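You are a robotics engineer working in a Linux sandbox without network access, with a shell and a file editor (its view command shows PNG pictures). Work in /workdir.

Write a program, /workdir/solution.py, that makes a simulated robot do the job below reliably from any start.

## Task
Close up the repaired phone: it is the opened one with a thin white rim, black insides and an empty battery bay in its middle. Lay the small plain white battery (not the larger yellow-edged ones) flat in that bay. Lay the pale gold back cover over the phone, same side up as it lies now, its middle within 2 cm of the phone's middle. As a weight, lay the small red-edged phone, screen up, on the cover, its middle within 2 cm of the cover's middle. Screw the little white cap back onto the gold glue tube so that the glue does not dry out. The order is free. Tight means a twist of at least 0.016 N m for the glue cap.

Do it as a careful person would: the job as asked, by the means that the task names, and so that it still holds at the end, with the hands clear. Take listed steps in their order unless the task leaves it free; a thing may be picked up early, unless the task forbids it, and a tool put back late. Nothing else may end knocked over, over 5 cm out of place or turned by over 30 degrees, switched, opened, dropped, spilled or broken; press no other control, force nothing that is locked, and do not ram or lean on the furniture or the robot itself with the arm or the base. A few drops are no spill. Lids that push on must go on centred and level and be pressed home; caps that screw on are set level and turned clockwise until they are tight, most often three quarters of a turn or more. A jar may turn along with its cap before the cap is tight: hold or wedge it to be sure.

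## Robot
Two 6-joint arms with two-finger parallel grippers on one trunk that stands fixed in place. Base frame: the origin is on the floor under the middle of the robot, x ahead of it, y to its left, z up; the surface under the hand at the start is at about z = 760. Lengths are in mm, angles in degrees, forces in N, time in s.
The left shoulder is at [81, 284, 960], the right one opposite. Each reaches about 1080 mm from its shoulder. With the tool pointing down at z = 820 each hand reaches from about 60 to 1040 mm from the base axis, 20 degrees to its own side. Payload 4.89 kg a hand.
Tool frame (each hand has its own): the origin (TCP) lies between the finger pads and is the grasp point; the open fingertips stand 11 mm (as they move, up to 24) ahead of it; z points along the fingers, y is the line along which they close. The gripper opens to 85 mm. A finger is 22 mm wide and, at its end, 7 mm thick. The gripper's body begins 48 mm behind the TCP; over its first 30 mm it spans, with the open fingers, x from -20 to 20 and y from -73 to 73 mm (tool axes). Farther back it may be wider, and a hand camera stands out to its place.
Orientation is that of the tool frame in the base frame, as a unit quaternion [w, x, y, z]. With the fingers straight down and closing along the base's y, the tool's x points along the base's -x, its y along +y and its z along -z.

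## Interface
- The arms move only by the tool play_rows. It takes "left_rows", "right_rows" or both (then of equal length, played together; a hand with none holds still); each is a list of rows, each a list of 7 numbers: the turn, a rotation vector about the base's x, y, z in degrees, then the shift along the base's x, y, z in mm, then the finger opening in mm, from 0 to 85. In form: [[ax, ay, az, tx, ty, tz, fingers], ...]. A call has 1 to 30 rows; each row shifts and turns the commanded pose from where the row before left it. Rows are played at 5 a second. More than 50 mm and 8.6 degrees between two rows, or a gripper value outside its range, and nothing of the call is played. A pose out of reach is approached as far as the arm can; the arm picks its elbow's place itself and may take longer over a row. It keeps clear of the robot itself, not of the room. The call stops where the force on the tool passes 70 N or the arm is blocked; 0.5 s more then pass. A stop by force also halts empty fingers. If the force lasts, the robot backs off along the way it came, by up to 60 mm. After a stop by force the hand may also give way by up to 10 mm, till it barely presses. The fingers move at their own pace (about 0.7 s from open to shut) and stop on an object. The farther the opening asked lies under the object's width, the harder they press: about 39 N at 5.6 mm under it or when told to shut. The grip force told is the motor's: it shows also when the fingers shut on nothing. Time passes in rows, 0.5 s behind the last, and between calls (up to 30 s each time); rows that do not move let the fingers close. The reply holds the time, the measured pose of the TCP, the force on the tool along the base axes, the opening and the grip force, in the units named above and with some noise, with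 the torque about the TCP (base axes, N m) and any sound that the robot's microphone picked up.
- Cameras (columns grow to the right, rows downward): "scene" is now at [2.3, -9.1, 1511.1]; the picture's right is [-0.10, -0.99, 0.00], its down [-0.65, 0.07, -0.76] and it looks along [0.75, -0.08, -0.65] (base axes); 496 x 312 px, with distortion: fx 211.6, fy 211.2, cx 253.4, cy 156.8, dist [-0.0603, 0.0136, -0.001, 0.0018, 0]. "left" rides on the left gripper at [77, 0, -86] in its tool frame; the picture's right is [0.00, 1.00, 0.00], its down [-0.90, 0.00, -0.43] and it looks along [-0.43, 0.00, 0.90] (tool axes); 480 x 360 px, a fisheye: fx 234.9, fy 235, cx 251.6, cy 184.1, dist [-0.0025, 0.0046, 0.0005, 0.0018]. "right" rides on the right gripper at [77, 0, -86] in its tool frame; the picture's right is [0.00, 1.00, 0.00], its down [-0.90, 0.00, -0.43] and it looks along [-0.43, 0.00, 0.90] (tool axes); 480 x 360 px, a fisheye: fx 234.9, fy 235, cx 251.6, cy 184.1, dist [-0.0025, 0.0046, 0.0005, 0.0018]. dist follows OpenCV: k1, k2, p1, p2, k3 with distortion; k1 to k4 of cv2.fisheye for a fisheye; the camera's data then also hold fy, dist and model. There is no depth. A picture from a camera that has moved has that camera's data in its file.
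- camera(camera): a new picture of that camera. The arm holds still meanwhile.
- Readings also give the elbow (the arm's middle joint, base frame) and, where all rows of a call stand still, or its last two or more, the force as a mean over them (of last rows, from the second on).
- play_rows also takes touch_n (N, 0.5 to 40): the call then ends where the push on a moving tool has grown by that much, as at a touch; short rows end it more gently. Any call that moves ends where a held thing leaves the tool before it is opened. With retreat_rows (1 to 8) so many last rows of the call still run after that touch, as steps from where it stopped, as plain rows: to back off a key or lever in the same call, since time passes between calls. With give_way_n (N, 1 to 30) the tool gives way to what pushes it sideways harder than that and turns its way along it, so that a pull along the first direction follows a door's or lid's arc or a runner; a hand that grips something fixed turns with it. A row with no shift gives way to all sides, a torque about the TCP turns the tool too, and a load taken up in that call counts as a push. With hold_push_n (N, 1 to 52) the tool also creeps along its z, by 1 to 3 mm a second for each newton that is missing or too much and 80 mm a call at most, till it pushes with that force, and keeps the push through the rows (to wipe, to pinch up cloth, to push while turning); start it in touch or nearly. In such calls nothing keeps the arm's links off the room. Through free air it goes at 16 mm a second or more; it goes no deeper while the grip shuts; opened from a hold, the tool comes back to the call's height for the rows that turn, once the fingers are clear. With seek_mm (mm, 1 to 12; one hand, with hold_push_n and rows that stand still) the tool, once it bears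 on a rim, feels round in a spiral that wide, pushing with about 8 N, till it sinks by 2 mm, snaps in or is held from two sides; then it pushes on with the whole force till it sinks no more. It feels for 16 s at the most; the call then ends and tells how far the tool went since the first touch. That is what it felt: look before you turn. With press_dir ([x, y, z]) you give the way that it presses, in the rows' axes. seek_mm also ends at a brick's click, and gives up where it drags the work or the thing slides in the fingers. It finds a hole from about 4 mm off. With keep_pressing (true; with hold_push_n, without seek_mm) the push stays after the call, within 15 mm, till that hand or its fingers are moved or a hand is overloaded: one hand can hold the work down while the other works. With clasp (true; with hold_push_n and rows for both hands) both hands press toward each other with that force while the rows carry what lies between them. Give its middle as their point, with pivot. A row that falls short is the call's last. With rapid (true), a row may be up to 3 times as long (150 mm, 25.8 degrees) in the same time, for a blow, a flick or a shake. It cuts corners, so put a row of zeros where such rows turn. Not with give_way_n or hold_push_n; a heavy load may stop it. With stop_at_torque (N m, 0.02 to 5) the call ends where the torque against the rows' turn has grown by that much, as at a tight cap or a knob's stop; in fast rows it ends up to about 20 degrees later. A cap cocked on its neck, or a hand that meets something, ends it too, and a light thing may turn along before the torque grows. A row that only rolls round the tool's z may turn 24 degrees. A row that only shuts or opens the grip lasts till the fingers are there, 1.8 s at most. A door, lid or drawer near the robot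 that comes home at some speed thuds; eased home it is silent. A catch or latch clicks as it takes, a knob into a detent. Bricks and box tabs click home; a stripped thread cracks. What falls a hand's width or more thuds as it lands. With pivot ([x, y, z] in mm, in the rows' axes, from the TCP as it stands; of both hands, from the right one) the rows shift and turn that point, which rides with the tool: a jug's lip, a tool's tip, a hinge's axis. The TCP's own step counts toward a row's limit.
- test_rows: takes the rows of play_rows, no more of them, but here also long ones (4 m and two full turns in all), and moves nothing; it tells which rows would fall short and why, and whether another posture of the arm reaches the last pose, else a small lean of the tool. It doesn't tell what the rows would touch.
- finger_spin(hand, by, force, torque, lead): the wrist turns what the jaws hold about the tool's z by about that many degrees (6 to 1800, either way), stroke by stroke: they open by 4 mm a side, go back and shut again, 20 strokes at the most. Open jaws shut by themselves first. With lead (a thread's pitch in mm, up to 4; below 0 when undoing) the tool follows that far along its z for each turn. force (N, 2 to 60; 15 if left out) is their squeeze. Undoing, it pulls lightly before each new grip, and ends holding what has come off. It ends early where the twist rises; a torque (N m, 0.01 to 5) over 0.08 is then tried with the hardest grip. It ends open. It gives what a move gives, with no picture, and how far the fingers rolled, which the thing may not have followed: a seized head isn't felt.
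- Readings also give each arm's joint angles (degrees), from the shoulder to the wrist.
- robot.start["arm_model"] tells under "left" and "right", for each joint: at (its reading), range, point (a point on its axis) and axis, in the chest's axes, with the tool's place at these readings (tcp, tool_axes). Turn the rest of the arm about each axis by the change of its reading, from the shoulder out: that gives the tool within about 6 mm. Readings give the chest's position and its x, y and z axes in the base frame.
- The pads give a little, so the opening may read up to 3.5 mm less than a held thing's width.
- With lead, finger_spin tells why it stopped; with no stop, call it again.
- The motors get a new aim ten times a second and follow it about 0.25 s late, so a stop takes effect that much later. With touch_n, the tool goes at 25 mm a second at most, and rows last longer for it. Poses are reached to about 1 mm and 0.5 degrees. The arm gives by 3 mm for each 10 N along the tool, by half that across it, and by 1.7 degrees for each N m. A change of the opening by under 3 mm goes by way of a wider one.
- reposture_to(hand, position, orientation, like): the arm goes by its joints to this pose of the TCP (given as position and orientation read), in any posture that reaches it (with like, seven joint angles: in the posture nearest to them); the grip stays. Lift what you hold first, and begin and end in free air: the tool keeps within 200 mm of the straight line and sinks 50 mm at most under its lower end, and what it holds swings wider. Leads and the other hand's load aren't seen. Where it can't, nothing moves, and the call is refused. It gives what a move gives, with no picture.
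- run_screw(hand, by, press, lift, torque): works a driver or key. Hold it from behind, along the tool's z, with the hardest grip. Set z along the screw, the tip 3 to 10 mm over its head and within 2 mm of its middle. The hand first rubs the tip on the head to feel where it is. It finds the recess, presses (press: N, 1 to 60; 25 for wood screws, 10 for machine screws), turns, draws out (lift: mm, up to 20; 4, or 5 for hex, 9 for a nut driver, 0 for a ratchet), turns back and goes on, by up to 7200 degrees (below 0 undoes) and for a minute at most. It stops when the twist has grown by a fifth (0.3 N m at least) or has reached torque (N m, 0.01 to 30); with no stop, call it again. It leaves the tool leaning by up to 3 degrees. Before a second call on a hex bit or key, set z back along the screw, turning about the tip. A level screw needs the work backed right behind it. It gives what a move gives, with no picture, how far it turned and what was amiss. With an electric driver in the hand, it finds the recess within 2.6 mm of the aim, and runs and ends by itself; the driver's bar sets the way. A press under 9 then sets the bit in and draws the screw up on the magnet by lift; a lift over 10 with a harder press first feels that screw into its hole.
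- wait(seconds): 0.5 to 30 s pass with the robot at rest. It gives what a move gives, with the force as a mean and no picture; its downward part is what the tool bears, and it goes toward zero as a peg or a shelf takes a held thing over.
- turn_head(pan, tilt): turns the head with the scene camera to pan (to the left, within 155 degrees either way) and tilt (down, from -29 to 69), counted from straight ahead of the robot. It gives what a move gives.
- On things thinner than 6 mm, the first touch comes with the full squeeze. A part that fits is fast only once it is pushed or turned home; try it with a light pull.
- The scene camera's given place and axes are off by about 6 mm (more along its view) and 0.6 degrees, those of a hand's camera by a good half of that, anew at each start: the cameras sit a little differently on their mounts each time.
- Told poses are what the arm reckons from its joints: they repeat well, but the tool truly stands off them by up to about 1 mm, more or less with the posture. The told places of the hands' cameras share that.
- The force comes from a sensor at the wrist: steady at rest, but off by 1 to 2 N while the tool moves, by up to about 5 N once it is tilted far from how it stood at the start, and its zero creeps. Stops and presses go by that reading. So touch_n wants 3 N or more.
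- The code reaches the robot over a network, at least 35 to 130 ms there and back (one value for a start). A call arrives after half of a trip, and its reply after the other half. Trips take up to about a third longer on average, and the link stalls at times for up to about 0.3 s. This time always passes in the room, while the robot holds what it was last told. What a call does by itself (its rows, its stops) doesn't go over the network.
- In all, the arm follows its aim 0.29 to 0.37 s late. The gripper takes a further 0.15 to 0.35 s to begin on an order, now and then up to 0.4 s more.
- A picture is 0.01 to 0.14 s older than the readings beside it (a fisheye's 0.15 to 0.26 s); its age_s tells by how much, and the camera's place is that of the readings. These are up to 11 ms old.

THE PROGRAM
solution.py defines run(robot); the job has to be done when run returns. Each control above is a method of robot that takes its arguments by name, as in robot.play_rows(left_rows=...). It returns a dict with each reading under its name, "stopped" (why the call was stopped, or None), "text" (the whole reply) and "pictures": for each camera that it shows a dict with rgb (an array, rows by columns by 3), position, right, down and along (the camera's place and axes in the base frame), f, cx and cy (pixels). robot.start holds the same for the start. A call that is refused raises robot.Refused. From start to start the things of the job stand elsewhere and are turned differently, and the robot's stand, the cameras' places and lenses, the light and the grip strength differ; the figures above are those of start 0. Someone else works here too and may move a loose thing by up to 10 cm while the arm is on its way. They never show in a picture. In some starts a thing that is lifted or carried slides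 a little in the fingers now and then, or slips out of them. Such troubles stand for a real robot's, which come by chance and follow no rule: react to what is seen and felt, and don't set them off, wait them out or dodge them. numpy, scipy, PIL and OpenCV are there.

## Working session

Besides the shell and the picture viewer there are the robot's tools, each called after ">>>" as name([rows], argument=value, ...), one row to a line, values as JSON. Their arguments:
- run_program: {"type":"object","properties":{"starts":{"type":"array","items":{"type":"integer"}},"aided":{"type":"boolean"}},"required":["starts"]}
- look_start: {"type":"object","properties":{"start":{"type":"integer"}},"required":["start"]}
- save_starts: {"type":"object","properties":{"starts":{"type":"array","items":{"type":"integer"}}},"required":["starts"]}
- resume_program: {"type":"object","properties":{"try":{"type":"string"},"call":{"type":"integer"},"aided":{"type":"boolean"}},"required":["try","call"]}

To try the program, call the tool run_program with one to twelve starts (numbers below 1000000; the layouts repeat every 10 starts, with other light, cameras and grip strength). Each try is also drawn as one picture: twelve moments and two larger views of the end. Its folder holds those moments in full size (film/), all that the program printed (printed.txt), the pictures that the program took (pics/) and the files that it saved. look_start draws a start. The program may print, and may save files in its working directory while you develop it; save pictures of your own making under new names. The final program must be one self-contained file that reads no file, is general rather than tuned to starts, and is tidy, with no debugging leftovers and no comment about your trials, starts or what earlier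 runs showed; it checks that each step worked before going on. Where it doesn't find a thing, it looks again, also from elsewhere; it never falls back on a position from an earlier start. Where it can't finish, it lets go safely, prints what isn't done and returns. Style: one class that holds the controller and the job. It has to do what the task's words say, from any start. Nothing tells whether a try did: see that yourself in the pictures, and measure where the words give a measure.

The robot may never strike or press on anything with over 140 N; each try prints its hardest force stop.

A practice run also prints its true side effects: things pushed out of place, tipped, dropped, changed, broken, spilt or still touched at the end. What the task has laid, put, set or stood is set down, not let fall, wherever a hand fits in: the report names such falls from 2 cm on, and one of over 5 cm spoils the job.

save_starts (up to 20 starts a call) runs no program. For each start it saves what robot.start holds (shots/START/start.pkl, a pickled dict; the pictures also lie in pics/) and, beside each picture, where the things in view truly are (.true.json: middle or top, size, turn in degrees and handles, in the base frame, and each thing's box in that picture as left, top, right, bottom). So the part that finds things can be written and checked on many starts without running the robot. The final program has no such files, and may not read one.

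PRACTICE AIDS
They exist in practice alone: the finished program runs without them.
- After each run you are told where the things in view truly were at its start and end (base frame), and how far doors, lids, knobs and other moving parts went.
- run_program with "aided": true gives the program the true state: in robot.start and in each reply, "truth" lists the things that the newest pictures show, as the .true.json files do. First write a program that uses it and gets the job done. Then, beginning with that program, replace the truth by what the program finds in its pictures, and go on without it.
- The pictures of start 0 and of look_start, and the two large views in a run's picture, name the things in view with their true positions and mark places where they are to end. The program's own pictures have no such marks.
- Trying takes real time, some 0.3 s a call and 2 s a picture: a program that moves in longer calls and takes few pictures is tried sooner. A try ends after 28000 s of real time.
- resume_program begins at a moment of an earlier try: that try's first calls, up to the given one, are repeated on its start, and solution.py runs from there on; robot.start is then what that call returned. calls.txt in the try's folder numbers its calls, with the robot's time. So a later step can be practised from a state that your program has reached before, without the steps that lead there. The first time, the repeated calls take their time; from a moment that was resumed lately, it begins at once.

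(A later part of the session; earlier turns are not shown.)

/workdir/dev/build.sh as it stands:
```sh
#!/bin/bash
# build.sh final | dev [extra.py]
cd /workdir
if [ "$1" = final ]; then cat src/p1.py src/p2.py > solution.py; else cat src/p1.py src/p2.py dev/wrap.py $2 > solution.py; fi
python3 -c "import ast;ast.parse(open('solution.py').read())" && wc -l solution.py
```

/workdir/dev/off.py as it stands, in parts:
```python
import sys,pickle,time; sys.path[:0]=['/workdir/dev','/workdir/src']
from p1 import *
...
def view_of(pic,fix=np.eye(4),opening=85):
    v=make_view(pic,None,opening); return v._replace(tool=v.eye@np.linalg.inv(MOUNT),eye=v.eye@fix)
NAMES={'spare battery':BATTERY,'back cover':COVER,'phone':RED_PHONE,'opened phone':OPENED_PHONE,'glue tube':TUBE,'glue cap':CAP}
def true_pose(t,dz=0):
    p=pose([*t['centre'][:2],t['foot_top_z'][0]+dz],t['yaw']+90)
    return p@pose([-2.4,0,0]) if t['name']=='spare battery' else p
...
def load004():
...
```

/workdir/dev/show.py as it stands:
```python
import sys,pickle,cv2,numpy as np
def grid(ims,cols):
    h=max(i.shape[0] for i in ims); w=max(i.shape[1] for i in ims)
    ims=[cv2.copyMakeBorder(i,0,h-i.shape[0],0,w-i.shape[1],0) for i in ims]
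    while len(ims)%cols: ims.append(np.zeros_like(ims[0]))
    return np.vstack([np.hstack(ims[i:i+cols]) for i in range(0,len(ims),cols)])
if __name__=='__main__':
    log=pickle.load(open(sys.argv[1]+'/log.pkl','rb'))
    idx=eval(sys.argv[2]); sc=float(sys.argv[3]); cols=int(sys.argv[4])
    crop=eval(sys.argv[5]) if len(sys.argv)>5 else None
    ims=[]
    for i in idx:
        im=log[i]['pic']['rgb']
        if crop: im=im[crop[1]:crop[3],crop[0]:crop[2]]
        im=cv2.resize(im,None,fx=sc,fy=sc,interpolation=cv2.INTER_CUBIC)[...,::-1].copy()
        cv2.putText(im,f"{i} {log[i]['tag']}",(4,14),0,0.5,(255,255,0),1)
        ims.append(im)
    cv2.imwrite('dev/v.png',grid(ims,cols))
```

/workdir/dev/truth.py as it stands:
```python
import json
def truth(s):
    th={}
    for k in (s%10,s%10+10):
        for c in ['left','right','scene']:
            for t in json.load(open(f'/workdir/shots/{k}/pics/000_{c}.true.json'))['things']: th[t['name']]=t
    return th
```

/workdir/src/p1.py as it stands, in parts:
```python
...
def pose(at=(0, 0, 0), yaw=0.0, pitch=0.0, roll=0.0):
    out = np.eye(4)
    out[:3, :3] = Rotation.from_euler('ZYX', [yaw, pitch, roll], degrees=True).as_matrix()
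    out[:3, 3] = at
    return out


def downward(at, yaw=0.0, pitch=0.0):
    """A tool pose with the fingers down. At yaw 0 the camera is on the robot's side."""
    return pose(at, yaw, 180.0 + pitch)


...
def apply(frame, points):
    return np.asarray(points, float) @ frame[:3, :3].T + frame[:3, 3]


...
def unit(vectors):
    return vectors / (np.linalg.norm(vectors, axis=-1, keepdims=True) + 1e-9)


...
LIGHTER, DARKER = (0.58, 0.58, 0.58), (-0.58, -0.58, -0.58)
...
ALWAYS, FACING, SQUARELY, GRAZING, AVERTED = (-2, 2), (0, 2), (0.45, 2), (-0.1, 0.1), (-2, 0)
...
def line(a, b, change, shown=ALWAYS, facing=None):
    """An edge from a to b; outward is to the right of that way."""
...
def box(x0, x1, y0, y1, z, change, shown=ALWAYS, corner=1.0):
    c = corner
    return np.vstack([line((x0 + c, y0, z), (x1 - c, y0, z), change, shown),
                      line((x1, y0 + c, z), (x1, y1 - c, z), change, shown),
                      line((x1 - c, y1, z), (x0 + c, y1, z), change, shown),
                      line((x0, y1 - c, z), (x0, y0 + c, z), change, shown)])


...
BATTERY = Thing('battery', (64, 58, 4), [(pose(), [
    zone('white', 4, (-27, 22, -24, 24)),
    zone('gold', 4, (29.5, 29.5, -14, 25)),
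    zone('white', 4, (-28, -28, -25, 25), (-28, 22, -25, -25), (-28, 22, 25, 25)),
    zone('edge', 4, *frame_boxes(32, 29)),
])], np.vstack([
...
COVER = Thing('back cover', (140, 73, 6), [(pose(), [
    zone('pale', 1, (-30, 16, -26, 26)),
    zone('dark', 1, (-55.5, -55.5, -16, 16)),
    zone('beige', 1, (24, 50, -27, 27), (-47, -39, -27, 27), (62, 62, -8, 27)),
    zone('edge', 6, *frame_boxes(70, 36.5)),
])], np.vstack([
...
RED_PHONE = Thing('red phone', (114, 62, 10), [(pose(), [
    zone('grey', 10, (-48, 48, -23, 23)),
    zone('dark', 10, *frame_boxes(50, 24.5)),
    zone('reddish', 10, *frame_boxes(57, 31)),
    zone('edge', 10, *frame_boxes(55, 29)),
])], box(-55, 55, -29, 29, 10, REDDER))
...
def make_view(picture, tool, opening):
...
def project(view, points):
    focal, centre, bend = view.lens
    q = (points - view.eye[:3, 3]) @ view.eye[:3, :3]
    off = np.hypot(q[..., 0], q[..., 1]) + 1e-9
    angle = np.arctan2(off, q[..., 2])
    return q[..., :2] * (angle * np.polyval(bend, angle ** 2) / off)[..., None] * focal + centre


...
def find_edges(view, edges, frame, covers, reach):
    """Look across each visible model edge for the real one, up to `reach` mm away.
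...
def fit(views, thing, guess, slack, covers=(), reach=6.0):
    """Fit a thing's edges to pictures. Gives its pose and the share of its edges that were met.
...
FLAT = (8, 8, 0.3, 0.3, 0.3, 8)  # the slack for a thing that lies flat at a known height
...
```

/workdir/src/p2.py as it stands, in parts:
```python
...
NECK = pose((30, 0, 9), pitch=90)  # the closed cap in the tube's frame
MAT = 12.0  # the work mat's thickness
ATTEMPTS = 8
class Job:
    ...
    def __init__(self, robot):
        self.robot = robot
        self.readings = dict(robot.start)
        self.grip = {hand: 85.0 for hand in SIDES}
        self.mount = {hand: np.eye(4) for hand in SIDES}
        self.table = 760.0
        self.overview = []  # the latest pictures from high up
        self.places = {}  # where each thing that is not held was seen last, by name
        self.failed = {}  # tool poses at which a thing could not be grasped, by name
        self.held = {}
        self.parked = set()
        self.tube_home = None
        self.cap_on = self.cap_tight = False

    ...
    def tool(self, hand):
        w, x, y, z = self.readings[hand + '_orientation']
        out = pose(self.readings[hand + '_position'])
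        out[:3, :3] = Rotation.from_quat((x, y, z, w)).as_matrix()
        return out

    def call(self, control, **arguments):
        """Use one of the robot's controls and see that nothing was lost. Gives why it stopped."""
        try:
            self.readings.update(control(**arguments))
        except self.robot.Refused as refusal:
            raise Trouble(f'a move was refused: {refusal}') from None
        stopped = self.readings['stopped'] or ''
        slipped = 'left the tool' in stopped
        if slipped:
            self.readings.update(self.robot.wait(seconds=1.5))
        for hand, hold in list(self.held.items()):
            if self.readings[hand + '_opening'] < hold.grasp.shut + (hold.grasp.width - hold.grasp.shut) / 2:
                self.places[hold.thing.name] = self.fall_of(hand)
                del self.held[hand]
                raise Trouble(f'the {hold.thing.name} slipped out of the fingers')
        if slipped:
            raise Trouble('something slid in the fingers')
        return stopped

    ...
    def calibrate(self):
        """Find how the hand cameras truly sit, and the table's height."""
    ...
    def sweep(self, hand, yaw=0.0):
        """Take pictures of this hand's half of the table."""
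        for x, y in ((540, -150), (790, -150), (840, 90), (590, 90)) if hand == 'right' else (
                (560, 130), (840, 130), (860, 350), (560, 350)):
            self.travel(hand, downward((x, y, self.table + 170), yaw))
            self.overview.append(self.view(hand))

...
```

>>> run_program(starts=[0])

```text
start 0: the program ran to its end; ended at 34 s after 22 calls; force stops 0; side effects: none; picture: runs/012_start0/film.png
truly, at the start (base frame, mm): spare battery middle [585.0, 361.0, 762.0], turned 72.0 degrees; battery bay top [855.0, 226.0, 776.0], turned -90.0 degrees; back cover middle [721.0, 244.0, 763.0], turned -90.0 degrees; opened phone middle [874.0, 227.0, 776.0], turned -90.0 degrees; phone middle [545.0, -22.0, 765.0], turned -90.0 degrees; glue tube middle [719.0, -3.0, 769.0], turned -45.0 degrees; glue cap middle [720.0, -130.0, 771.0], turned -90.0 degrees; screwdriver middle [849.0, 325.0, 775.0], turned -155.0 degrees; speaker module middle [811.0, 227.0, 778.0], turned -90.0 degrees; board cover middle [918.0, 227.0, 778.0], turned -90.0 degrees; backless phone middle [978.0, 401.0, 783.0], turned -87.0 degrees; long phone frame middle [977.0, 399.0, 775.0], turned -85.0 degrees; nylon spudger middle [979.0, 356.0, 774.0], turned -87.0 degrees; screw dish middle [715.0, -475.0, 767.0], turned -90.0 degrees; pry stick middle [989.0, 332.0, 773.0], turned -94.0 degrees; pry lever middle [993.0, 318.0, 774.0], turned -97.0 degrees
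truly, at the end (base frame, mm): spare battery middle [585.0, 361.0, 762.0], turned 72.0 degrees; battery bay top [855.0, 226.0, 776.0], turned -90.0 degrees; back cover middle [721.0, 244.0, 763.0], turned -90.0 degrees; opened phone middle [874.0, 227.0, 776.0], turned -90.0 degrees; phone middle [545.0, -22.0, 765.0], turned -90.0 degrees; glue tube middle [719.0, -3.0, 769.0], turned -45.0 degrees; opening strip middle [880.0, 69.0, 772.0], turned -85.0 degrees; tweezer leg middle [889.0, 117.0, 776.0], turned to -0.0 degrees (shut 0.0, open 3.0); tweezers middle [898.0, 118.0, 772.0], turned -106.0 degrees; pointed spudger middle [930.0, 97.0, 775.0], turned -81.0 degrees; flat bit middle [920.0, -30.0, 776.0], turned -93.0 degrees; cross bit middle [921.0, -38.0, 776.0], turned -93.0 degrees; dust brush middle [952.0, 88.0, 775.0], turned -82.0 degrees; star bit middle [919.0, -45.0, 776.0], turned -93.0 degrees; flat bit middle [920.0, -52.0, 776.0], turned -93.0 degrees; cross bit middle [918.0, -59.0, 776.0], turned -93.0 degrees
truly, parts that move: wallet flap turns from 178 (shut) to 0 (open) degrees: 0 at the start, 0 to 0 on the way, 0 at the end; tweezer leg turns from 0 (shut) to 3 (open) degrees: -0 at the start, -0 to -0 on the way, -0 at the end; swivel cap turns from 0 (shut) to 360 (open) degrees: 0 at the start, 0 to 0 on the way, 0 at the end
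olution.py", line 1170, in run
    self.survey()
    ~~~~~~~~~~~^^
  File "solution.py", line 1217, in g
    try: out = f(self, *a, **k)
               ~^^^^^^^^^^^^^^^
  File "solution.py", line 889, in survey
    self.calibrate()
    ~~~~~~~~~~~~~~^^
  File "solution.py", line 791, in calibrate
    self.sweep(hand)
    ~~~~~~~~~~^^^^^^
  File "solution.py", line 799, in sweep
    self.travel(hand, downward((x, y, self.table + 170), yaw))
    ~~~~~~~~~~~^^^^^^^^^^^^^^^^^^^^^^^^^^^^^^^^^^^^^^^^^^^^^^^
  File "solution.py", line 745, in travel
    self.move(hand, raised(self.tool(hand), height), raised(goal, height), goal, within=within)
    ~~~~~~~~~^^^^^^^^^^^^^^^^^^^^^^^^^^^^^^^^^^^^^^^^^^^^^^^^^^^^^^^^^^^^^^^^^^^^^^^^^^^^^^^^^^
  File "solution.py", line 738, in move
    raise Trouble(f'the {hand} hand cannot get to its pose')
<run_path>.Trouble: the right hand cannot get to its pose

calls 23 t 33.7 cpu 1
```

```bash
cd /workdir && wc -l src/*.py && grep -n "^def \|^class " src/p1.py | awk -F'[:( ]' '{printf "%s:%s ",$1,$3}'; python3 - <<'E'
s=open('/workdir/src/p2.py').read()
s=s.replace("""        for x, y in ((540, -150), (790, -150), (840, 90), (590, 90)) if hand == 'right' else (
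                (560, 130), (840, 130), (860, 350), (560, 350)):
""","""        for x, y in SWEEP[hand]:
""")
s=s.replace("MAT = 12.0 ","SWEEP = {'right': ((560, -220), (800, -220), (780, -40), (560, -40)),\n         'left': ((560, 140), (860, 140), (880, 350), (560, 350))}\nMAT = 12.0 ")
open('/workdir/src/p2.py','w').write(s)
E
dev/build.sh dev
```

```text
  549 src/p1.py
  635 src/p2.py
 1184 total
19:pose 26:downward 31:shifted 35:apply 39:relative 43:heading 47:wrap 51:angle_between 55:tilt 59:apart 64:levelled 68:unit 72:fingertip 104:zone 112:frame_boxes 116:edge_rows 122:line 132:box 140:spokes 146:ring 153:band 159:flanks 266:colour_map 272:make_view 283:nudge 291:project 299:on_level 310:sample 317:in_sight 341:plan_grid 348:likeness 357:edge_map 363:search 397:lie_of 402:zone_score 413:find_edges 445:fit 474:resting_tilt 479:recognise 490:settled 500:cloth_matches 527:calibrate 1247 solution.py
```

>>> run_program(starts=[0])

```text
start 0: the program ran to its end; ended at 720 s after 497 calls; force stops 0; side effects: none; picture: runs/013_start0/film.png
truly, at the start (base frame, mm): spare battery middle [585.0, 361.0, 762.0], turned 72.0 degrees; battery bay top [855.0, 226.0, 776.0], turned -90.0 degrees; back cover middle [721.0, 244.0, 763.0], turned -90.0 degrees; opened phone middle [874.0, 227.0, 776.0], turned -90.0 degrees; phone middle [545.0, -22.0, 765.0], turned -90.0 degrees; glue tube middle [719.0, -3.0, 769.0], turned -45.0 degrees; glue cap middle [720.0, -130.0, 771.0], turned -90.0 degrees; screwdriver middle [849.0, 325.0, 775.0], turned -155.0 degrees; speaker module middle [811.0, 227.0, 778.0], turned -90.0 degrees; board cover middle [918.0, 227.0, 778.0], turned -90.0 degrees; backless phone middle [978.0, 401.0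, 783.0], turned -87.0 degrees; long phone frame middle [977.0, 399.0, 775.0], turned -85.0 degrees; nylon spudger middle [979.0, 356.0, 774.0], turned -87.0 degrees; screw dish middle [715.0, -475.0, 767.0], turned -90.0 degrees; pry stick middle [989.0, 332.0, 773.0], turned -94.0 degrees; pry lever middle [993.0, 318.0, 774.0], turned -97.0 degrees
truly, at the end (base frame, mm): spare battery middle [855.0, 231.0, 779.0], turned -90.0 degrees; battery bay top [856.0, 230.0, 776.0], turned -90.0 degrees; back cover middle [721.0, 244.0, 763.0], turned -90.0 degrees; opened phone middle [875.0, 231.0, 776.0], turned -90.0 degrees; phone middle [545.0, -22.0, 765.0], turned -90.0 degrees; glue tube middle [718.0, -3.0, 769.0], turned -45.0 degrees; screw dish middle [715.0, -475.0, 767.0], turned -90.0 degrees; screwdriver middle [849.0, 325.0, 775.0], turned -155.0 degrees; temperature dial middle [813.0, -578.0, 790.0], turned to 0.0 degrees (shut 0.0, open 120.0); speaker module middle [812.0, 231.0, 778.0], turned -90.0 degrees; warming plate switch middle [822.0, -615.0, 791.0], turned to -12.0 degrees (shut -12.0, open 12.0)
truly, parts that move: wallet flap turns from 178 (shut) to 0 (open) degrees: 0 at the start, 0 to 0 on the way, 0 at the end; tweezer leg turns from 0 (shut) to 3 (open) degrees: -0 at the start, -0 to -0 on the way, -0 at the end; swivel cap turns from 0 (shut) to 360 (open) degrees: 0 at the start, 0 to 0 on the way, 0 at the end; temperature dial turns from 0 (shut) to 120 (open) degrees: 0 at the start, 0 to 0 on the way, 0 at the end; warming plate switch turns from -12 (shut) to 12 (open) degrees: -12 at the start, -12 to -12 on the way, -12 at the end; power key slides from 0 (shut) to 1 (open) mm: -0 at the start, -0 to -0 on the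 way, -0 at the end
The fingers cannot get down beside the battery; trying again.
The fingers cannot get down beside the battery; trying again.
The fingers cannot get down beside the battery; trying again.
The fingers missed the battery; trying again.
The fingers cannot get down beside the battery; trying again.
The fingers cannot get down beside the battery; trying again.
The fingers cannot get down beside the back cover; trying again.
The fingers cannot get down beside the back cover; trying again.
The fingers cannot get down beside the back cover; trying again.
The fingers cannot get down beside the back cover; trying again.
The fingers cannot get down beside the back cover; trying again.
The fingers cannot get down beside the back cover; trying again.
The fingers cannot get down beside the back cover; trying again.
The fingers cannot get down beside the back cover; trying again.
Not done: the cover on the phone, the red phone on the cover.
calls 498 t 720.2 cpu 44
```

```bash
cd /workdir; grep -v "play_rows: stopped" runs/013_start0/dbg.txt | cut -c1-190 | (head -48; echo ...; tail -32)
```

```text
  calibrate [ 3.   2.3  3.5 -0.2  0.  -0.4] 759.7 508
  calibrate [-4.2 -0.7 -0.9  0.   0.2 -0.1] 758.3 529
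[40] survey opened phone[873.7 228.5 770.9   0.3] battery[585.5 361.9 758.9 162.6] back cover[720.7 245.2 759.    0.3] red phone[544.7 -21.7 759.    0.5] glue tube[719.2  -1.1 758.9  45.3] g
  recognise battery 0.90 [586.2 360.6 759.  162.6   0.1  -0.2]
  recognise opened phone 0.86 [873.3 228.1 770.5   0.4  -0.3   0.2]
[55] lower 13.0 True z=774.4 tips=759.7 F=[-0.3, 0.4, 1.0]
  fit in pick battery met 0.90 d=[ 0.3  0.1 -0.3  0.   0.2 -0. ]
[64] picked battery left [  0.    0.   19.5 180.    0.  180. ] open 58.0 F 37.8 tool [586.7 360.8 779.5 -17.4   0.  180. ]
  fit in check_hold battery met 0.92 d=[ 0.9  0.4 -1.3 -0.  -0.4  0.1]
  fit in lay opened phone met 0.94 d=[-0.3  0.2  0.  -0.  -0.1  0. ]
[73] lower 18.0 True z=797.5 tips=778.3 F=[-0.1, 0.0, 0.8]
[75] set down goal [852.5 227.2 774.4   0.4  -0.3   0.2]
  recognise battery 0.96 [851.  227.4 775.3   1.4   2.6   0.4]
  recognise opened phone 0.93 [873.3 228.1 770.6   0.4  -0.2  -0.1]
[90] lower 11.9 True z=793.2 tips=778.4 F=[0.4, 0.2, 0.7]
  fit in pick battery met 0.98 d=[ 1.4  0.4 -0.2 -0.2  0.3 -0. ]
[96] pick TROUBLE the fingers cannot get down beside the battery
  recognise battery 0.96 [851.3 227.5 775.2   1.3   2.6   0. ]
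  recognise opened phone 0.93 [873.4 228.  770.7   0.4  -0.2  -0. ]
[113] lower 13.4 True z=792.6 tips=779.9 F=[-0.3, 0.4, 1.5]
  fit in pick battery met 0.59 d=[ 0.   1.7  0.2 -0.5 -0.  -0.1]
[117] pick TROUBLE the fingers cannot get down beside the battery
  recognise battery 0.78 [851.1 227.5 775.2   0.8   2.7   1.2]
  recognise opened phone 0.91 [873.6 228.4 770.7   0.5  -0.1   0.2]
[136] lower 15.0 True z=792.4 tips=777.6 F=[0.5, 0.1, 0.7]
  fit in pick battery met 0.88 d=[ 0.7  0.2  0.1  0.5 -0.1 -0. ]
[138] pick TROUBLE the fingers cannot get down beside the battery
  recognise battery 0.90 [851.3 227.8 776.8   1.5   3.4   0.4]
  recognise opened phone 0.78 [873.5 228.  771.4   0.3  -0.1   0.3]
[155] lower 12.3 False z=793.1 tips=778.3 F=[0.4, 0.2, 2.3]
  fit in pick battery met 0.81 d=[-0.1 -0.  -0.2  0.2 -0.   0. ]
[162] pick TROUBLE the fingers missed the battery
  recognise battery 0.80 [852.3 231.6 776.1   1.    3.8  -0.2]
  recognise opened phone 0.82 [873.7 231.4 770.9   0.3  -0.2  -0.3]
[181] lower 15.9 True z=793.5 tips=780.8 F=[-0.3, 0.5, 1.0]
  fit in pick battery met 0.87 d=[ 0.4 -1.3 -0.1 -0.7 -0.1  0. ]
[183] pick TROUBLE the fingers cannot get down beside the battery
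  recognise battery 0.81 [852.6 231.8 775.3   0.6   3.1   1.9]
  recognise opened phone 0.91 [874.1 231.8 770.5   0.4  -0.    0.2]
[200] lower 15.0 True z=793.4 tips=778.6 F=[-0.2, 0.3, 0.5]
  fit in pick battery met 0.96 d=[ 0.6  0.  -0.   0.7 -0.1 -0.1]
[204] pick TROUBLE the fingers cannot get down beside the battery
  recognise battery 0.95 [852.4 232.3 775.2   1.    1.6   0.5]
  recognise opened phone 0.89 [873.9 231.6 770.3   0.3  -0.3  -0.4]
  recognise back cover 0.82 [719.8 244.3 753.3   0.2   0.1  -4.3]
  recognise opened phone 0.90 [873.8 231.6 770.4   0.2  -0.3  -0.2]
[231] lower 18.7 True z=774.1 tips=763.2 F=[0.3, -0.3, 1.2]
  fit in pick back cover met 0.63 d=[ 1.6  0.  -0.3 -0.1  0.1  0. ]
...
```

```bash
cd /workdir && cat > dev/lg.py <<'E'
import sys,os,pickle; sys.path[:0]=['/workdir/dev','/workdir/src']
import numpy as np
exec(open('/workdir/src/p1.py').read()+open('/workdir/src/p2.py').read())
from show import grid
np.set_printoptions(precision=1,suppress=True,linewidth=200)
def short(f): return np.r_[f[:3,3],Rotation.from_matrix(f[:3,:3]).as_euler('ZYX',degrees=True)]
def toolof(rd,h):
    w,x,y,z=rd[h+'_orientation']; o=pose(rd[h+'_position']); o[:3,:3]=Rotation.from_quat((x,y,z,w)).as_matrix(); return o
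def load(run,calfrom=None):
    """views by call number, table height"""
    log=pickle.load(open(f'/workdir/runs/{run}/log.pkl','rb')); rd={}; V={}; H={}
    for i,(name,kw,rep) in enumerate(log):
        if isinstance(rep,str): continue
        if name=='camera':
            h=kw['camera']; V[i]=make_view(rep['pictures'][h],toolof(rd,h),rd[h+'_opening']); H[i]=h
        else: rd.update(rep)
    c=f'/workdir/runs/{calfrom or run}/cal.pkl'
    if os.path.exists(c): C=pickle.load(open(c,'rb'))
    else:
        C={h:calibrate([V[i] for i in V if H[i]==h][:5],(620,y),760) for h,y in (('right',-80),('left',220))}; pickle.dump(C,open(c,'wb'))
    return {i:v._replace(eye=v.eye@C[H[i]][0]) for i,v in V.items()},np.mean([c[1] for c in C.values()]),log
def overlay(v,thing,frame,sc=4,covers=(),pad=12):
    pts,n,tg,st=find_edges(v,thing.edges,frame,covers,1.0); px=project(v,apply(frame,pts))
    lo=np.maximum(px.min(0)-pad,0).astype(int); hi=(px.max(0)+pad).astype(int)
    im=cv2.resize(v.rgb[lo[1]:hi[1],lo[0]:hi[0]],None,fx=sc,fy=sc,interpolation=cv2.INTER_CUBIC).clip(0,255).astype(np.uint8)[...,::-1].copy()
    for p,t,s in zip(px,tg,st):
        a=tuple(((p-lo+.5)*sc).astype(int)); b=tuple(((t-lo+.5)*sc).astype(int))
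        cv2.circle(im,a,1,(0,255,0) if s>0.03 else (255,0,255),-1)
        if s>0.03: cv2.line(im,a,b,(255,255,0),1)
    return im
def pic(v,sc=1,label=''):
    im=cv2.resize(v.rgb,None,fx=sc,fy=sc,interpolation=cv2.INTER_CUBIC).clip(0,255).astype(np.uint8)[...,::-1].copy(); cv2.putText(im,str(label),(4,16),0,.6,(255,255,0),2); return im
def out(ims,cols): cv2.imwrite('/workdir/dev/v.png',grid(ims,cols))
if __name__=='__main__':
    V,z,log=load(sys.argv[1]); idx=eval(sys.argv[2]); idx=[i for i in idx if i in V]
    out([pic(V[i],float(sys.argv[3]),i) for i in idx],int(sys.argv[4]))
E
grep -v "play_rows: stopped" runs/013_start0/dbg.txt | cut -c1-170 | tail -22
python3 - <<'E'
import sys; sys.path.insert(0,'dev')
from lg import *
V,z,log=load('013_start0'); k=list(V); print(k[18:60])
b=pose((851,227.4,775.3),1.4,2.6,.4); c=pose((719.8,244.3,753.3),.2,.1,-4.3)
i=[x for x in k if 75<x<90][:2]; j=[x for x in k if 215<x<231][:2]; h=[x for x in k if 64<x<73][0]
print(i,j,h)
out([overlay(V[i[0]],BATTERY,b,4,pad=30),overlay(V[i[1]],BATTERY,b,4,pad=30),overlay(V[h],BATTERY,V[h].tool@np.linalg.inv(downward((0,0,19.5))),4,pad=20),overlay(V[j[0]],COVER,c,3.5),overlay(V[j[1]],COVER,c,3.5)],3)
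E
```

```text
[404] lower 18.9 True z=773.7 tips=762.8 F=[0.0, -0.1, 1.8]
  fit in pick back cover met 0.74 d=[-0.6  2.2  0.3  0.1 -0.1  0.1]
[408] pick TROUBLE the fingers cannot get down beside the back cover
  recognise glue tube 0.78 [718.7  -2.2 758.3  45.6  -1.2  -1.1]
  recognise glue cap 0.84 [ 720.5 -128.9  760.9   -0.     0.5    0.3]
[429] lower 29.8 True z=782.6 tips=759.9 F=[-0.4, 0.4, 1.0]
  fit in pick glue cap met 0.61 d=[-0.4  0.2 -0.   0.   0.   0. ]
[437] picked glue cap right [  0.   0.  31. 180.   0. 180.] open 10.3 F 21.9 tool [ 720.  -128.9  790.7  179.8    0.3 -179.8]
[446] lower 27.7 True z=780.8 tips=759.4 F=[0.2, 0.4, 1.6]
  fit in pick glue tube met 0.71 d=[-0.8 -0.2  0.1 -0.4  0.1 -0. ]
[456] picked glue tube left [ 10.   -0.   24.3  -0.    0.  180. ] open 22.3 F 23.7 tool [725.    4.2 783.7  45.6  -0.2 179.9]
  fit in check_hold glue tube met 0.82 d=[ 1.6 -0.2  0.3 -0.3  0.   0.2]
  fit in check_hold glue tube met 0.77 d=[-0.7  0.3  1.7 -0.2  0.1  0. ]
  fit in <genexpr> nozzle met 0.89 d=[-2.1  0.4  0.4 -0.   0.  -0. ]
  fit in <genexpr> nozzle met 0.29 d=[ 1.1 -1.5 -0.  -0.  -0.  -0. ]
[465] neck [546.5  24.4 880.8]
[472] lower 30.0 True z=913.8 tips=889.8 F=[0.2, -0.3, 0.4]
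  [474] t=670.0 finger_spin: the twist at the wrist rose to the torque asked for 350.0
  [475] t=682.3 finger_spin: the twist at the wrist rose to the torque asked for 1.0
[488] lower 18.0 True z=783.9 tips=760.1 F=[-0.5, 0.4, 0.9]
[490] set down goal [718.6  -2.1 759.   45.6   0.    0. ]
  recognise glue tube 0.84 [717.7  -1.9 758.   44.9  -0.3   0.1]
[43, 45, 48, 50, 62, 66, 78, 80, 83, 85, 96, 103, 105, 108, 110, 117, 124, 126, 129, 131, 138, 145, 147, 150, 152, 159, 171, 173, 176, 178, 183, 190, 192, 195, 197, 204, 211, 213, 216, 218, 221, 223]
[78, 80] [216, 218] 66
```

View /workdir/dev/v.png

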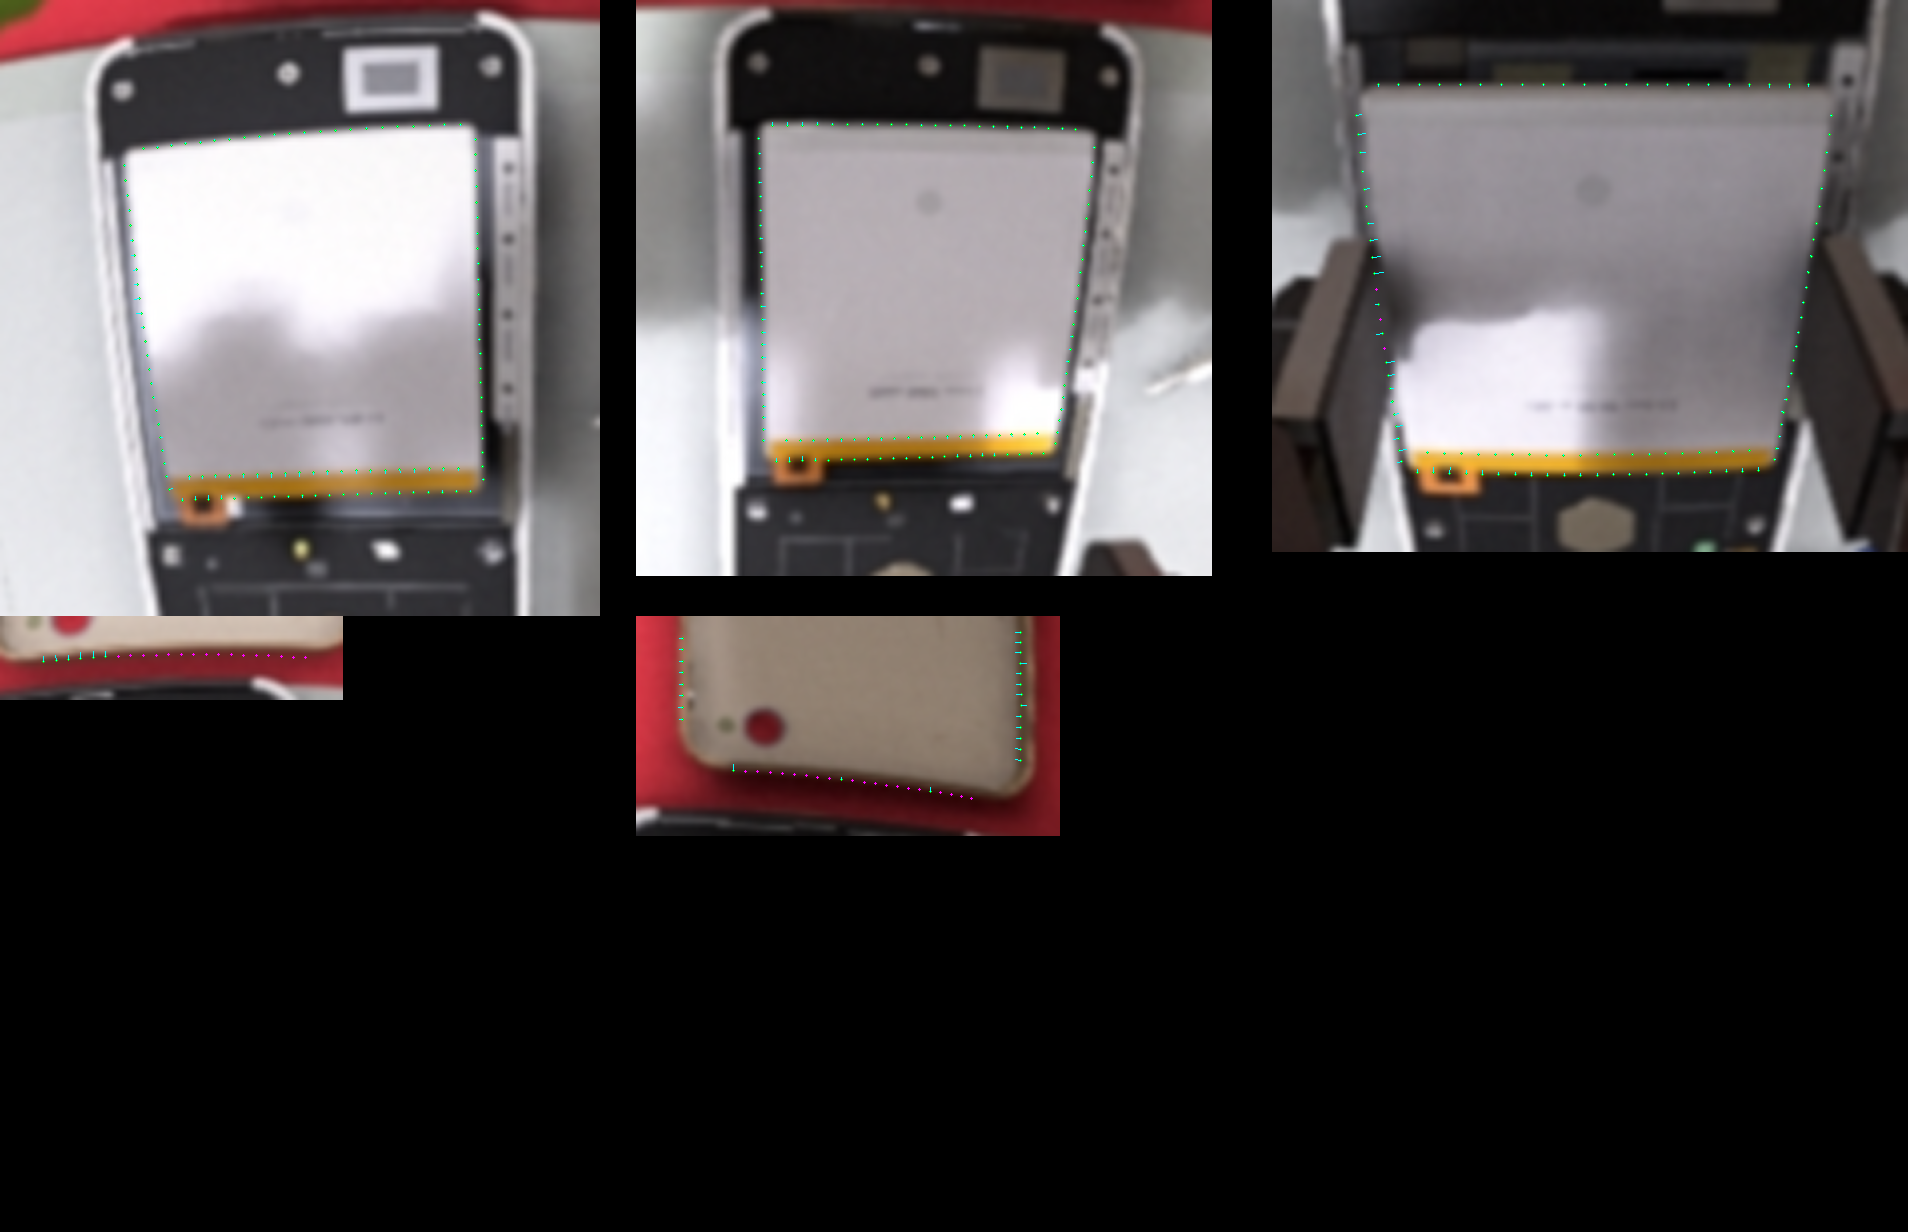

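```bash
cd /workdir && grep "recognise back" runs/013_start0/dbg.txt; python3 - <<'E'
import sys; sys.path.insert(0,'dev')
from lg import *
V,z,log=load('013_start0'); k=list(V); 
c=pose((720.7,245,759),.2)
j=[211,213]
f,q=fit([V[i] for i in j],COVER,c,FLAT); print(short(f),q)
g,q=fit([V[i] for i in j],COVER,c,(8,8,8,10,10,10)); print(short(g),q)
out([overlay(V[j[0]],COVER,f,5),overlay(V[j[1]],COVER,f,5)],2)
E
```

```text
  recognise back cover 0.82 [719.8 244.3 753.3   0.2   0.1  -4.3]
  recognise back cover 0.73 [719.8 244.1 752.6   0.2  -0.2  -2.7]
  recognise back cover 0.88 [719.7 244.3 753.2   0.2   0.2  -3.4]
  recognise back cover 0.84 [719.6 244.4 752.8   0.3   0.1  -3.6]
  recognise back cover 0.88 [719.7 244.4 753.6   0.3   0.2  -4.1]
  recognise back cover 0.82 [719.7 244.3 753.    0.2  -0.1  -3.2]
  recognise back cover 0.87 [719.8 244.5 754.2   0.1   1.3  -0.5]
  recognise back cover 0.89 [719.7 244.5 753.5   0.3   0.1  -4.3]
[720.2 244.2 759.    0.1  -0.    0. ] 0.9897959183673469
[720.2 244.9 756.3  -0.2  -1.1   4. ] 0.9795918367346939
```

View /workdir/dev/v.png

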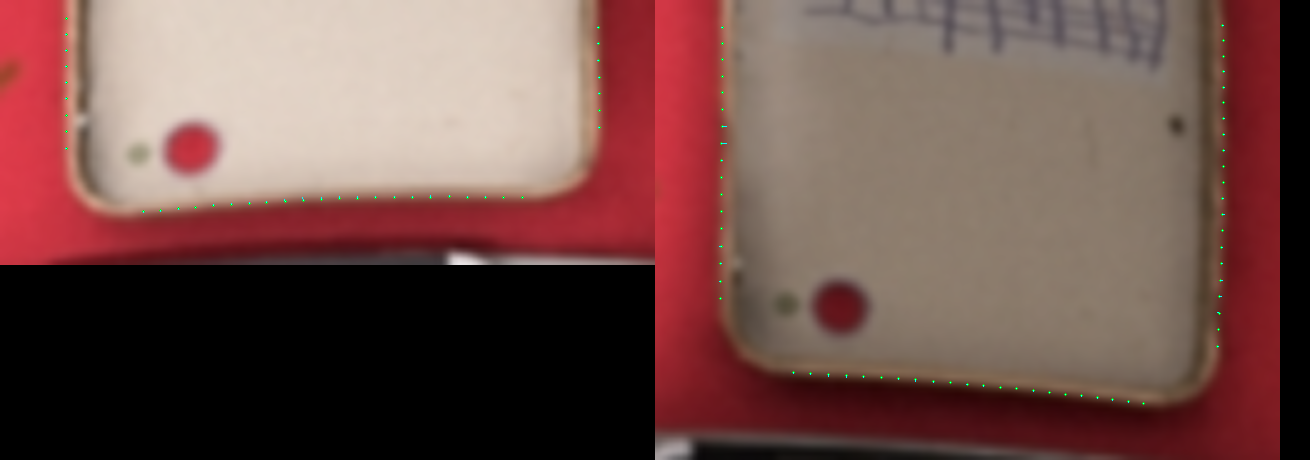

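```bash
cd /workdir && python3 - <<'E'
import sys; sys.path.insert(0,'dev')
from lg import *
V,z,log=load('013_start0'); k=list(V); 
c=pose((720.7,245,759),.2)
j=[221,223]
f,q=fit([V[i] for i in j],COVER,c,FLAT); print(short(f),q)
g,q=fit([V[i] for i in j],COVER,c,(8,8,8,10,10,10)); print(short(g),q)
for i in j: print(apply(np.linalg.inv(f),V[i].eye[:3,3]))
out([overlay(V[j[0]],COVER,f,5),overlay(V[j[1]],COVER,f,5)],2)
E
```

```text
[720.3 244.5 759.3   0.3  -0.1  -0. ] 0.9606741573033708
[720.  244.4 753.5   0.3  -0.4  -5.1] 0.8426966292134831
[-32.1  27.3 157. ]
[-56.5 -34.4 158. ]
```

View /workdir/dev/v.png

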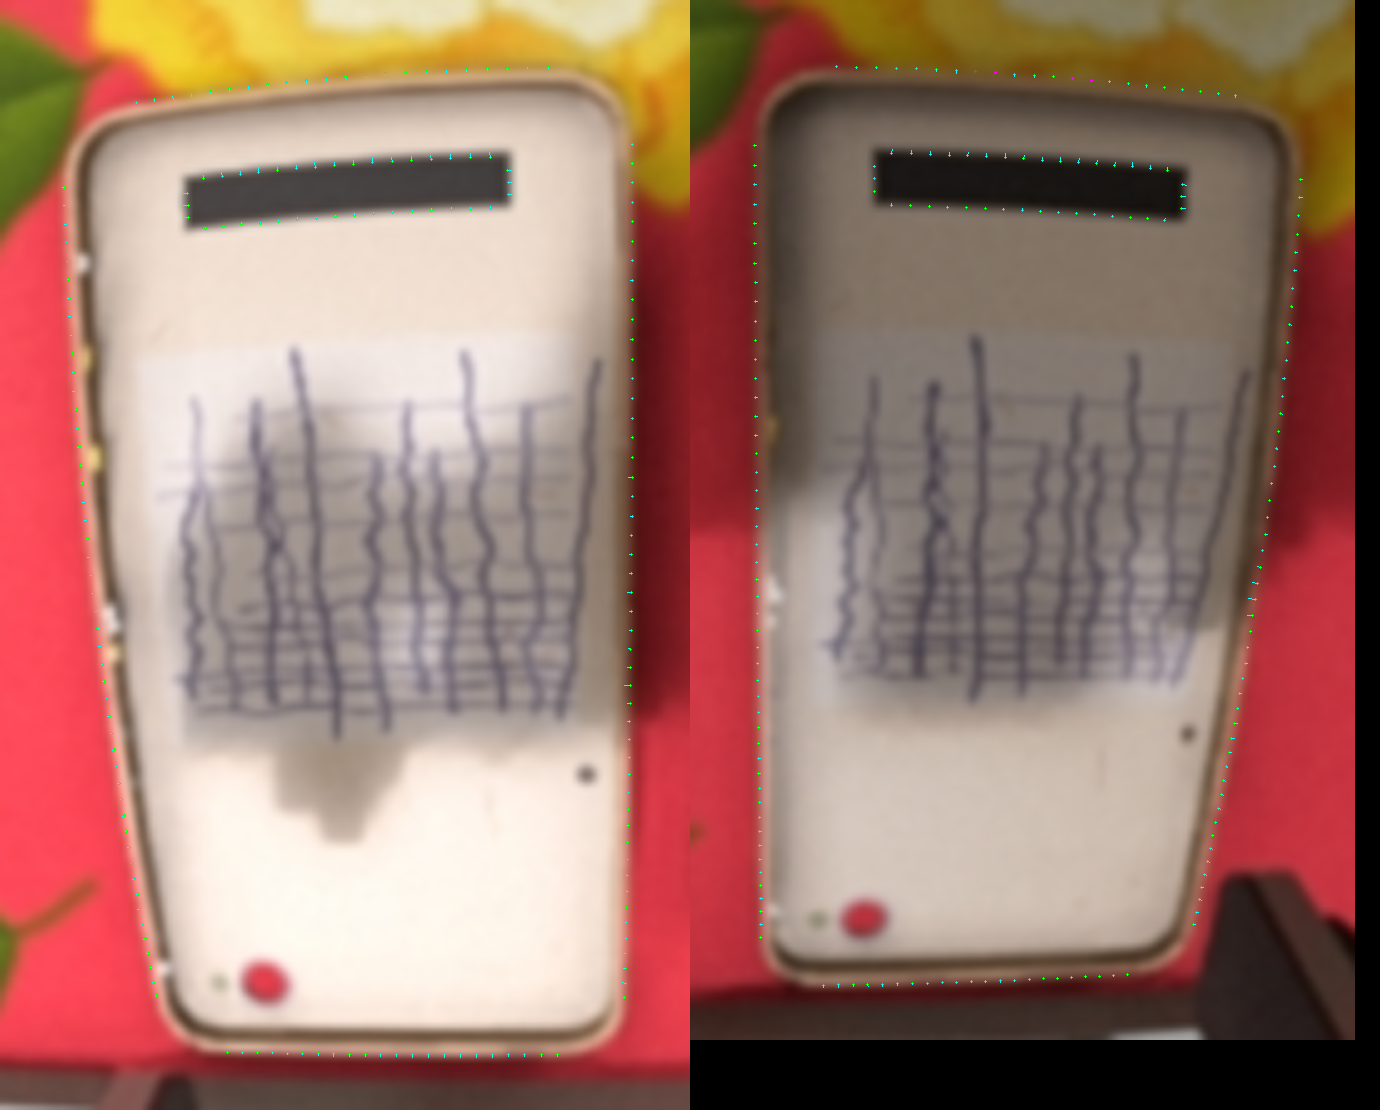

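```bash
cd /workdir && cat > dev/t5.py <<'E'
import sys; sys.path.insert(0,'dev')
from off import *
import collections
C=load004(); TAG={'battery':'spare battery','cover':'back cover','opened':'opened phone','phone':'phone'}
def resid(v,edges,f,reach):
    out=[]
    keys=[tuple(np.round(np.r_[e[6:8],e[:3]@e[6:9],e[2],e[12],e[14]],1)) for e in edges]
    for k in dict.fromkeys(keys):
        e=edges[[x==k for x in keys]]
        if len(e)<3: continue
        p,n,t,s=find_edges(v,e,f,(),reach)
        if len(p)<3: continue
        P=apply(f,p); px=project(v,P); o=f[:3,:3]@e[0,6:9]; scale=np.sum((project(v,P+o)-px)*n,1)
        cos=np.mean(unit(v.eye[:3,3]-P)@o)
        out.append((k,np.median(np.sum((t-px)*n,1)/scale),np.median(s),cos))
    return out
inner=box(-67.7,67.7,-34.2,34.2,2.5,DARKER,AVERTED,9)
scr=np.vstack([box(-43,47.5,-25.5,25.5,10,DARKER),line((50.2,-5,10),(50.2,5,10),LIGHTER),line((51.8,-5,10),(51.8,5,10),DARKER)])
R=collections.defaultdict(list)
for s in range(10):
    log=pickle.load(open(f'runs/004_start{s}/log.pkl','rb')); T=truth(s)
    for l in log:
        if l['tag'] not in TAG: continue
        n=TAG[l['tag']]; th=NAMES[n]; fix,z,_=C[s,l['cam']]; v=view_of(l['pic'],fix); tp=true_pose(T[n],z-760)
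        f,q=fit([v],th,tp,(8,8,.01,.01,.01,8),reach=2)
        e=np.vstack([th.edges]+([inner] if th is COVER else [scr] if th is RED_PHONE else []))
        for k,r,st,cos in resid(v,e,f,1.5): R[n,k].append((r,st,cos))
for (n,k),r in R.items():
    r=np.array(r); print(n[:8],np.array(k),len(r),'res %.2f sd %.2f str %.2f (min %.2f) cos %.2f'%(r[:,0].mean(),r[:,0].std(),r[:,1].mean(),r[:,1].min(),r[:,2].mean()))
E
python3 dev/t5.py
```

```text
spare ba [ 0. -1. 29.  4. -2.  0.] 9 res -0.40 sd 0.39 str 0.50 (min 0.31) cos -0.39
spare ba [ 0.  1. 29.  4. -2.  0.] 4 res -0.13 sd 0.11 str 0.52 (min 0.47) cos -0.21
spare ba [-1.  0. 32.  4. -2.  0.] 7 res -0.01 sd 0.11 str 0.47 (min 0.37) cos -0.36
spare ba [ 1.  0. 32.  0.  0.  0.] 3 res -1.08 sd 0.28 str 0.25 (min 0.20) cos 0.15
spare ba [ 1.   0.  27.4  4.  -2.   0.5] 10 res 0.29 sd 0.33 str 0.21 (min 0.12) cos -0.10
back cov [ 0.  -1.  36.5  6.  -2.   0. ] 10 res 0.22 sd 0.36 str 0.30 (min 0.20) cos -0.21
back cov [ 1.  0. 70.  6. -2.  0.] 10 res 0.23 sd 0.80 str 0.42 (min 0.26) cos -0.63
back cov [ 0.   1.  36.5  6.  -2.   0. ] 10 res 0.07 sd 0.14 str 0.31 (min 0.24) cos -0.22
back cov [-1.  0. 70.  6. -2.  0.] 10 res -0.31 sd 0.21 str 0.29 (min 0.20) cos -0.09
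back cov [ 0.  -1.  21.   1.  -2.   0.6] 10 res 0.48 sd 0.36 str 0.64 (min 0.50) cos -0.13
back cov [  1.    0.  -52.    1.   -2.    0.6] 10 res -0.04 sd 0.12 str 0.62 (min 0.52) cos -0.03
back cov [ 0.   1.  21.   1.  -2.   0.6] 10 res 0.34 sd 0.18 str 0.66 (min 0.54) cos -0.14
back cov [-1.   0.  59.   1.  -2.   0.6] 10 res 0.42 sd 0.13 str 0.62 (min 0.53) cos -0.02
back cov [ 0.  -1.  34.2  2.5 -2.  -0.6] 10 res 0.00 sd 0.33 str 0.25 (min 0.17) cos -0.19
back cov [ 1.   0.  67.7  2.5 -2.  -0.6] 10 res 0.16 sd 0.74 str 0.59 (min 0.46) cos -0.62
back cov [ 0.   1.  34.2  2.5 -2.  -0.6] 10 res -0.02 sd 0.12 str 0.31 (min 0.23) cos -0.20
back cov [-1.   0.  67.7  2.5 -2.  -0.6] 10 res -1.22 sd 0.45 str 0.12 (min 0.00) cos -0.07
opened p [ 0.  -1.  35.3  7.  -2.   0.6] 10 res -0.13 sd 0.15 str 0.77 (min 0.66) cos -0.19
opened p [ 0.   1.  35.3  7.  -2.   0.6] 10 res -0.03 sd 0.19 str 0.80 (min 0.68) cos -0.20
opened p [ 1.   0.  72.   7.  -2.   0.6] 10 res 0.33 sd 0.68 str 0.80 (min 0.67) cos -0.64
opened p [  1.    0.  -52.5   7.   -2.    0.6] 10 res 0.04 sd 0.16 str 0.54 (min 0.46) cos -0.04
opened p [ 0.  -1.  -7.5  7.  -2.  -0.6] 10 res 0.39 sd 0.13 str 0.70 (min 0.56) cos 0.05
opened p [  1.    0.  -57.    7.   -2.   -0.6] 10 res -0.15 sd 0.16 str 0.67 (min 0.46) cos -0.01
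opened p [ 0.   1.  22.5  7.  -2.  -0.6] 10 res -0.14 sd 0.16 str 0.64 (min 0.46) cos -0.15
opened p [-1.   0.  68.   7.  -2.  -0.6] 10 res -0.10 sd 0.20 str 0.72 (min 0.56) cos -0.06
phone [ 0.  -1.  29.  10.  -2.   0.8] 10 res -0.11 sd 0.20 str 0.23 (min 0.18) cos -0.17
phone [ 1.   0.  55.  10.  -2.   0.8] 10 res -0.17 sd 0.47 str 0.23 (min 0.16) cos -0.59
phone [ 0.   1.  29.  10.  -2.   0.8] 10 res -0.11 sd 0.19 str 0.24 (min 0.20) cos -0.18
phone [-1.   0.  55.  10.  -2.   0.8] 10 res -0.04 sd 0.08 str 0.25 (min 0.21) cos 0.01
phone [ 0.  -1.  25.5 10.  -2.  -0.6] 10 res -0.21 sd 0.20 str 0.21 (min 0.17) cos -0.15
phone [ 1.   0.  47.5 10.  -2.  -0.6] 10 res -0.57 sd 0.58 str 0.26 (min 0.22) cos -0.56
phone [ 0.   1.  25.5 10.  -2.  -0.6] 10 res -0.16 sd 0.16 str 0.23 (min 0.17) cos -0.16
phone [-1.   0.  43.  10.  -2.  -0.6] 10 res 0.51 sd 0.16 str 0.26 (min 0.19) cos 0.09
phone [ 1.   0.  50.2 10.  -2.   0.6] 10 res -0.78 sd 0.56 str 0.20 (min 0.00) cos -0.57
phone [ 1.   0.  51.8 10.  -2.  -0.6] 10 res 0.05 sd 0.45 str 0.26 (min 0.13) cos -0.58
spare ba [ 1.  0. 32.  4. -2.  0.] 7 res -0.36 sd 0.31 str 0.29 (min 0.15) cos -0.25
spare ba [ 0.  1. 29.  0.  0.  0.] 6 res -0.13 sd 0.03 str 0.50 (min 0.35) cos 0.14
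spare ba [ 0. -1. 29.  0.  0.  0.] 1 res -0.16 sd 0.00 str 0.49 (min 0.49) cos 0.12
spare ba [-1.  0. 32.  0.  0.  0.] 3 res -0.02 sd 0.23 str 0.52 (min 0.47) cos 0.01
```

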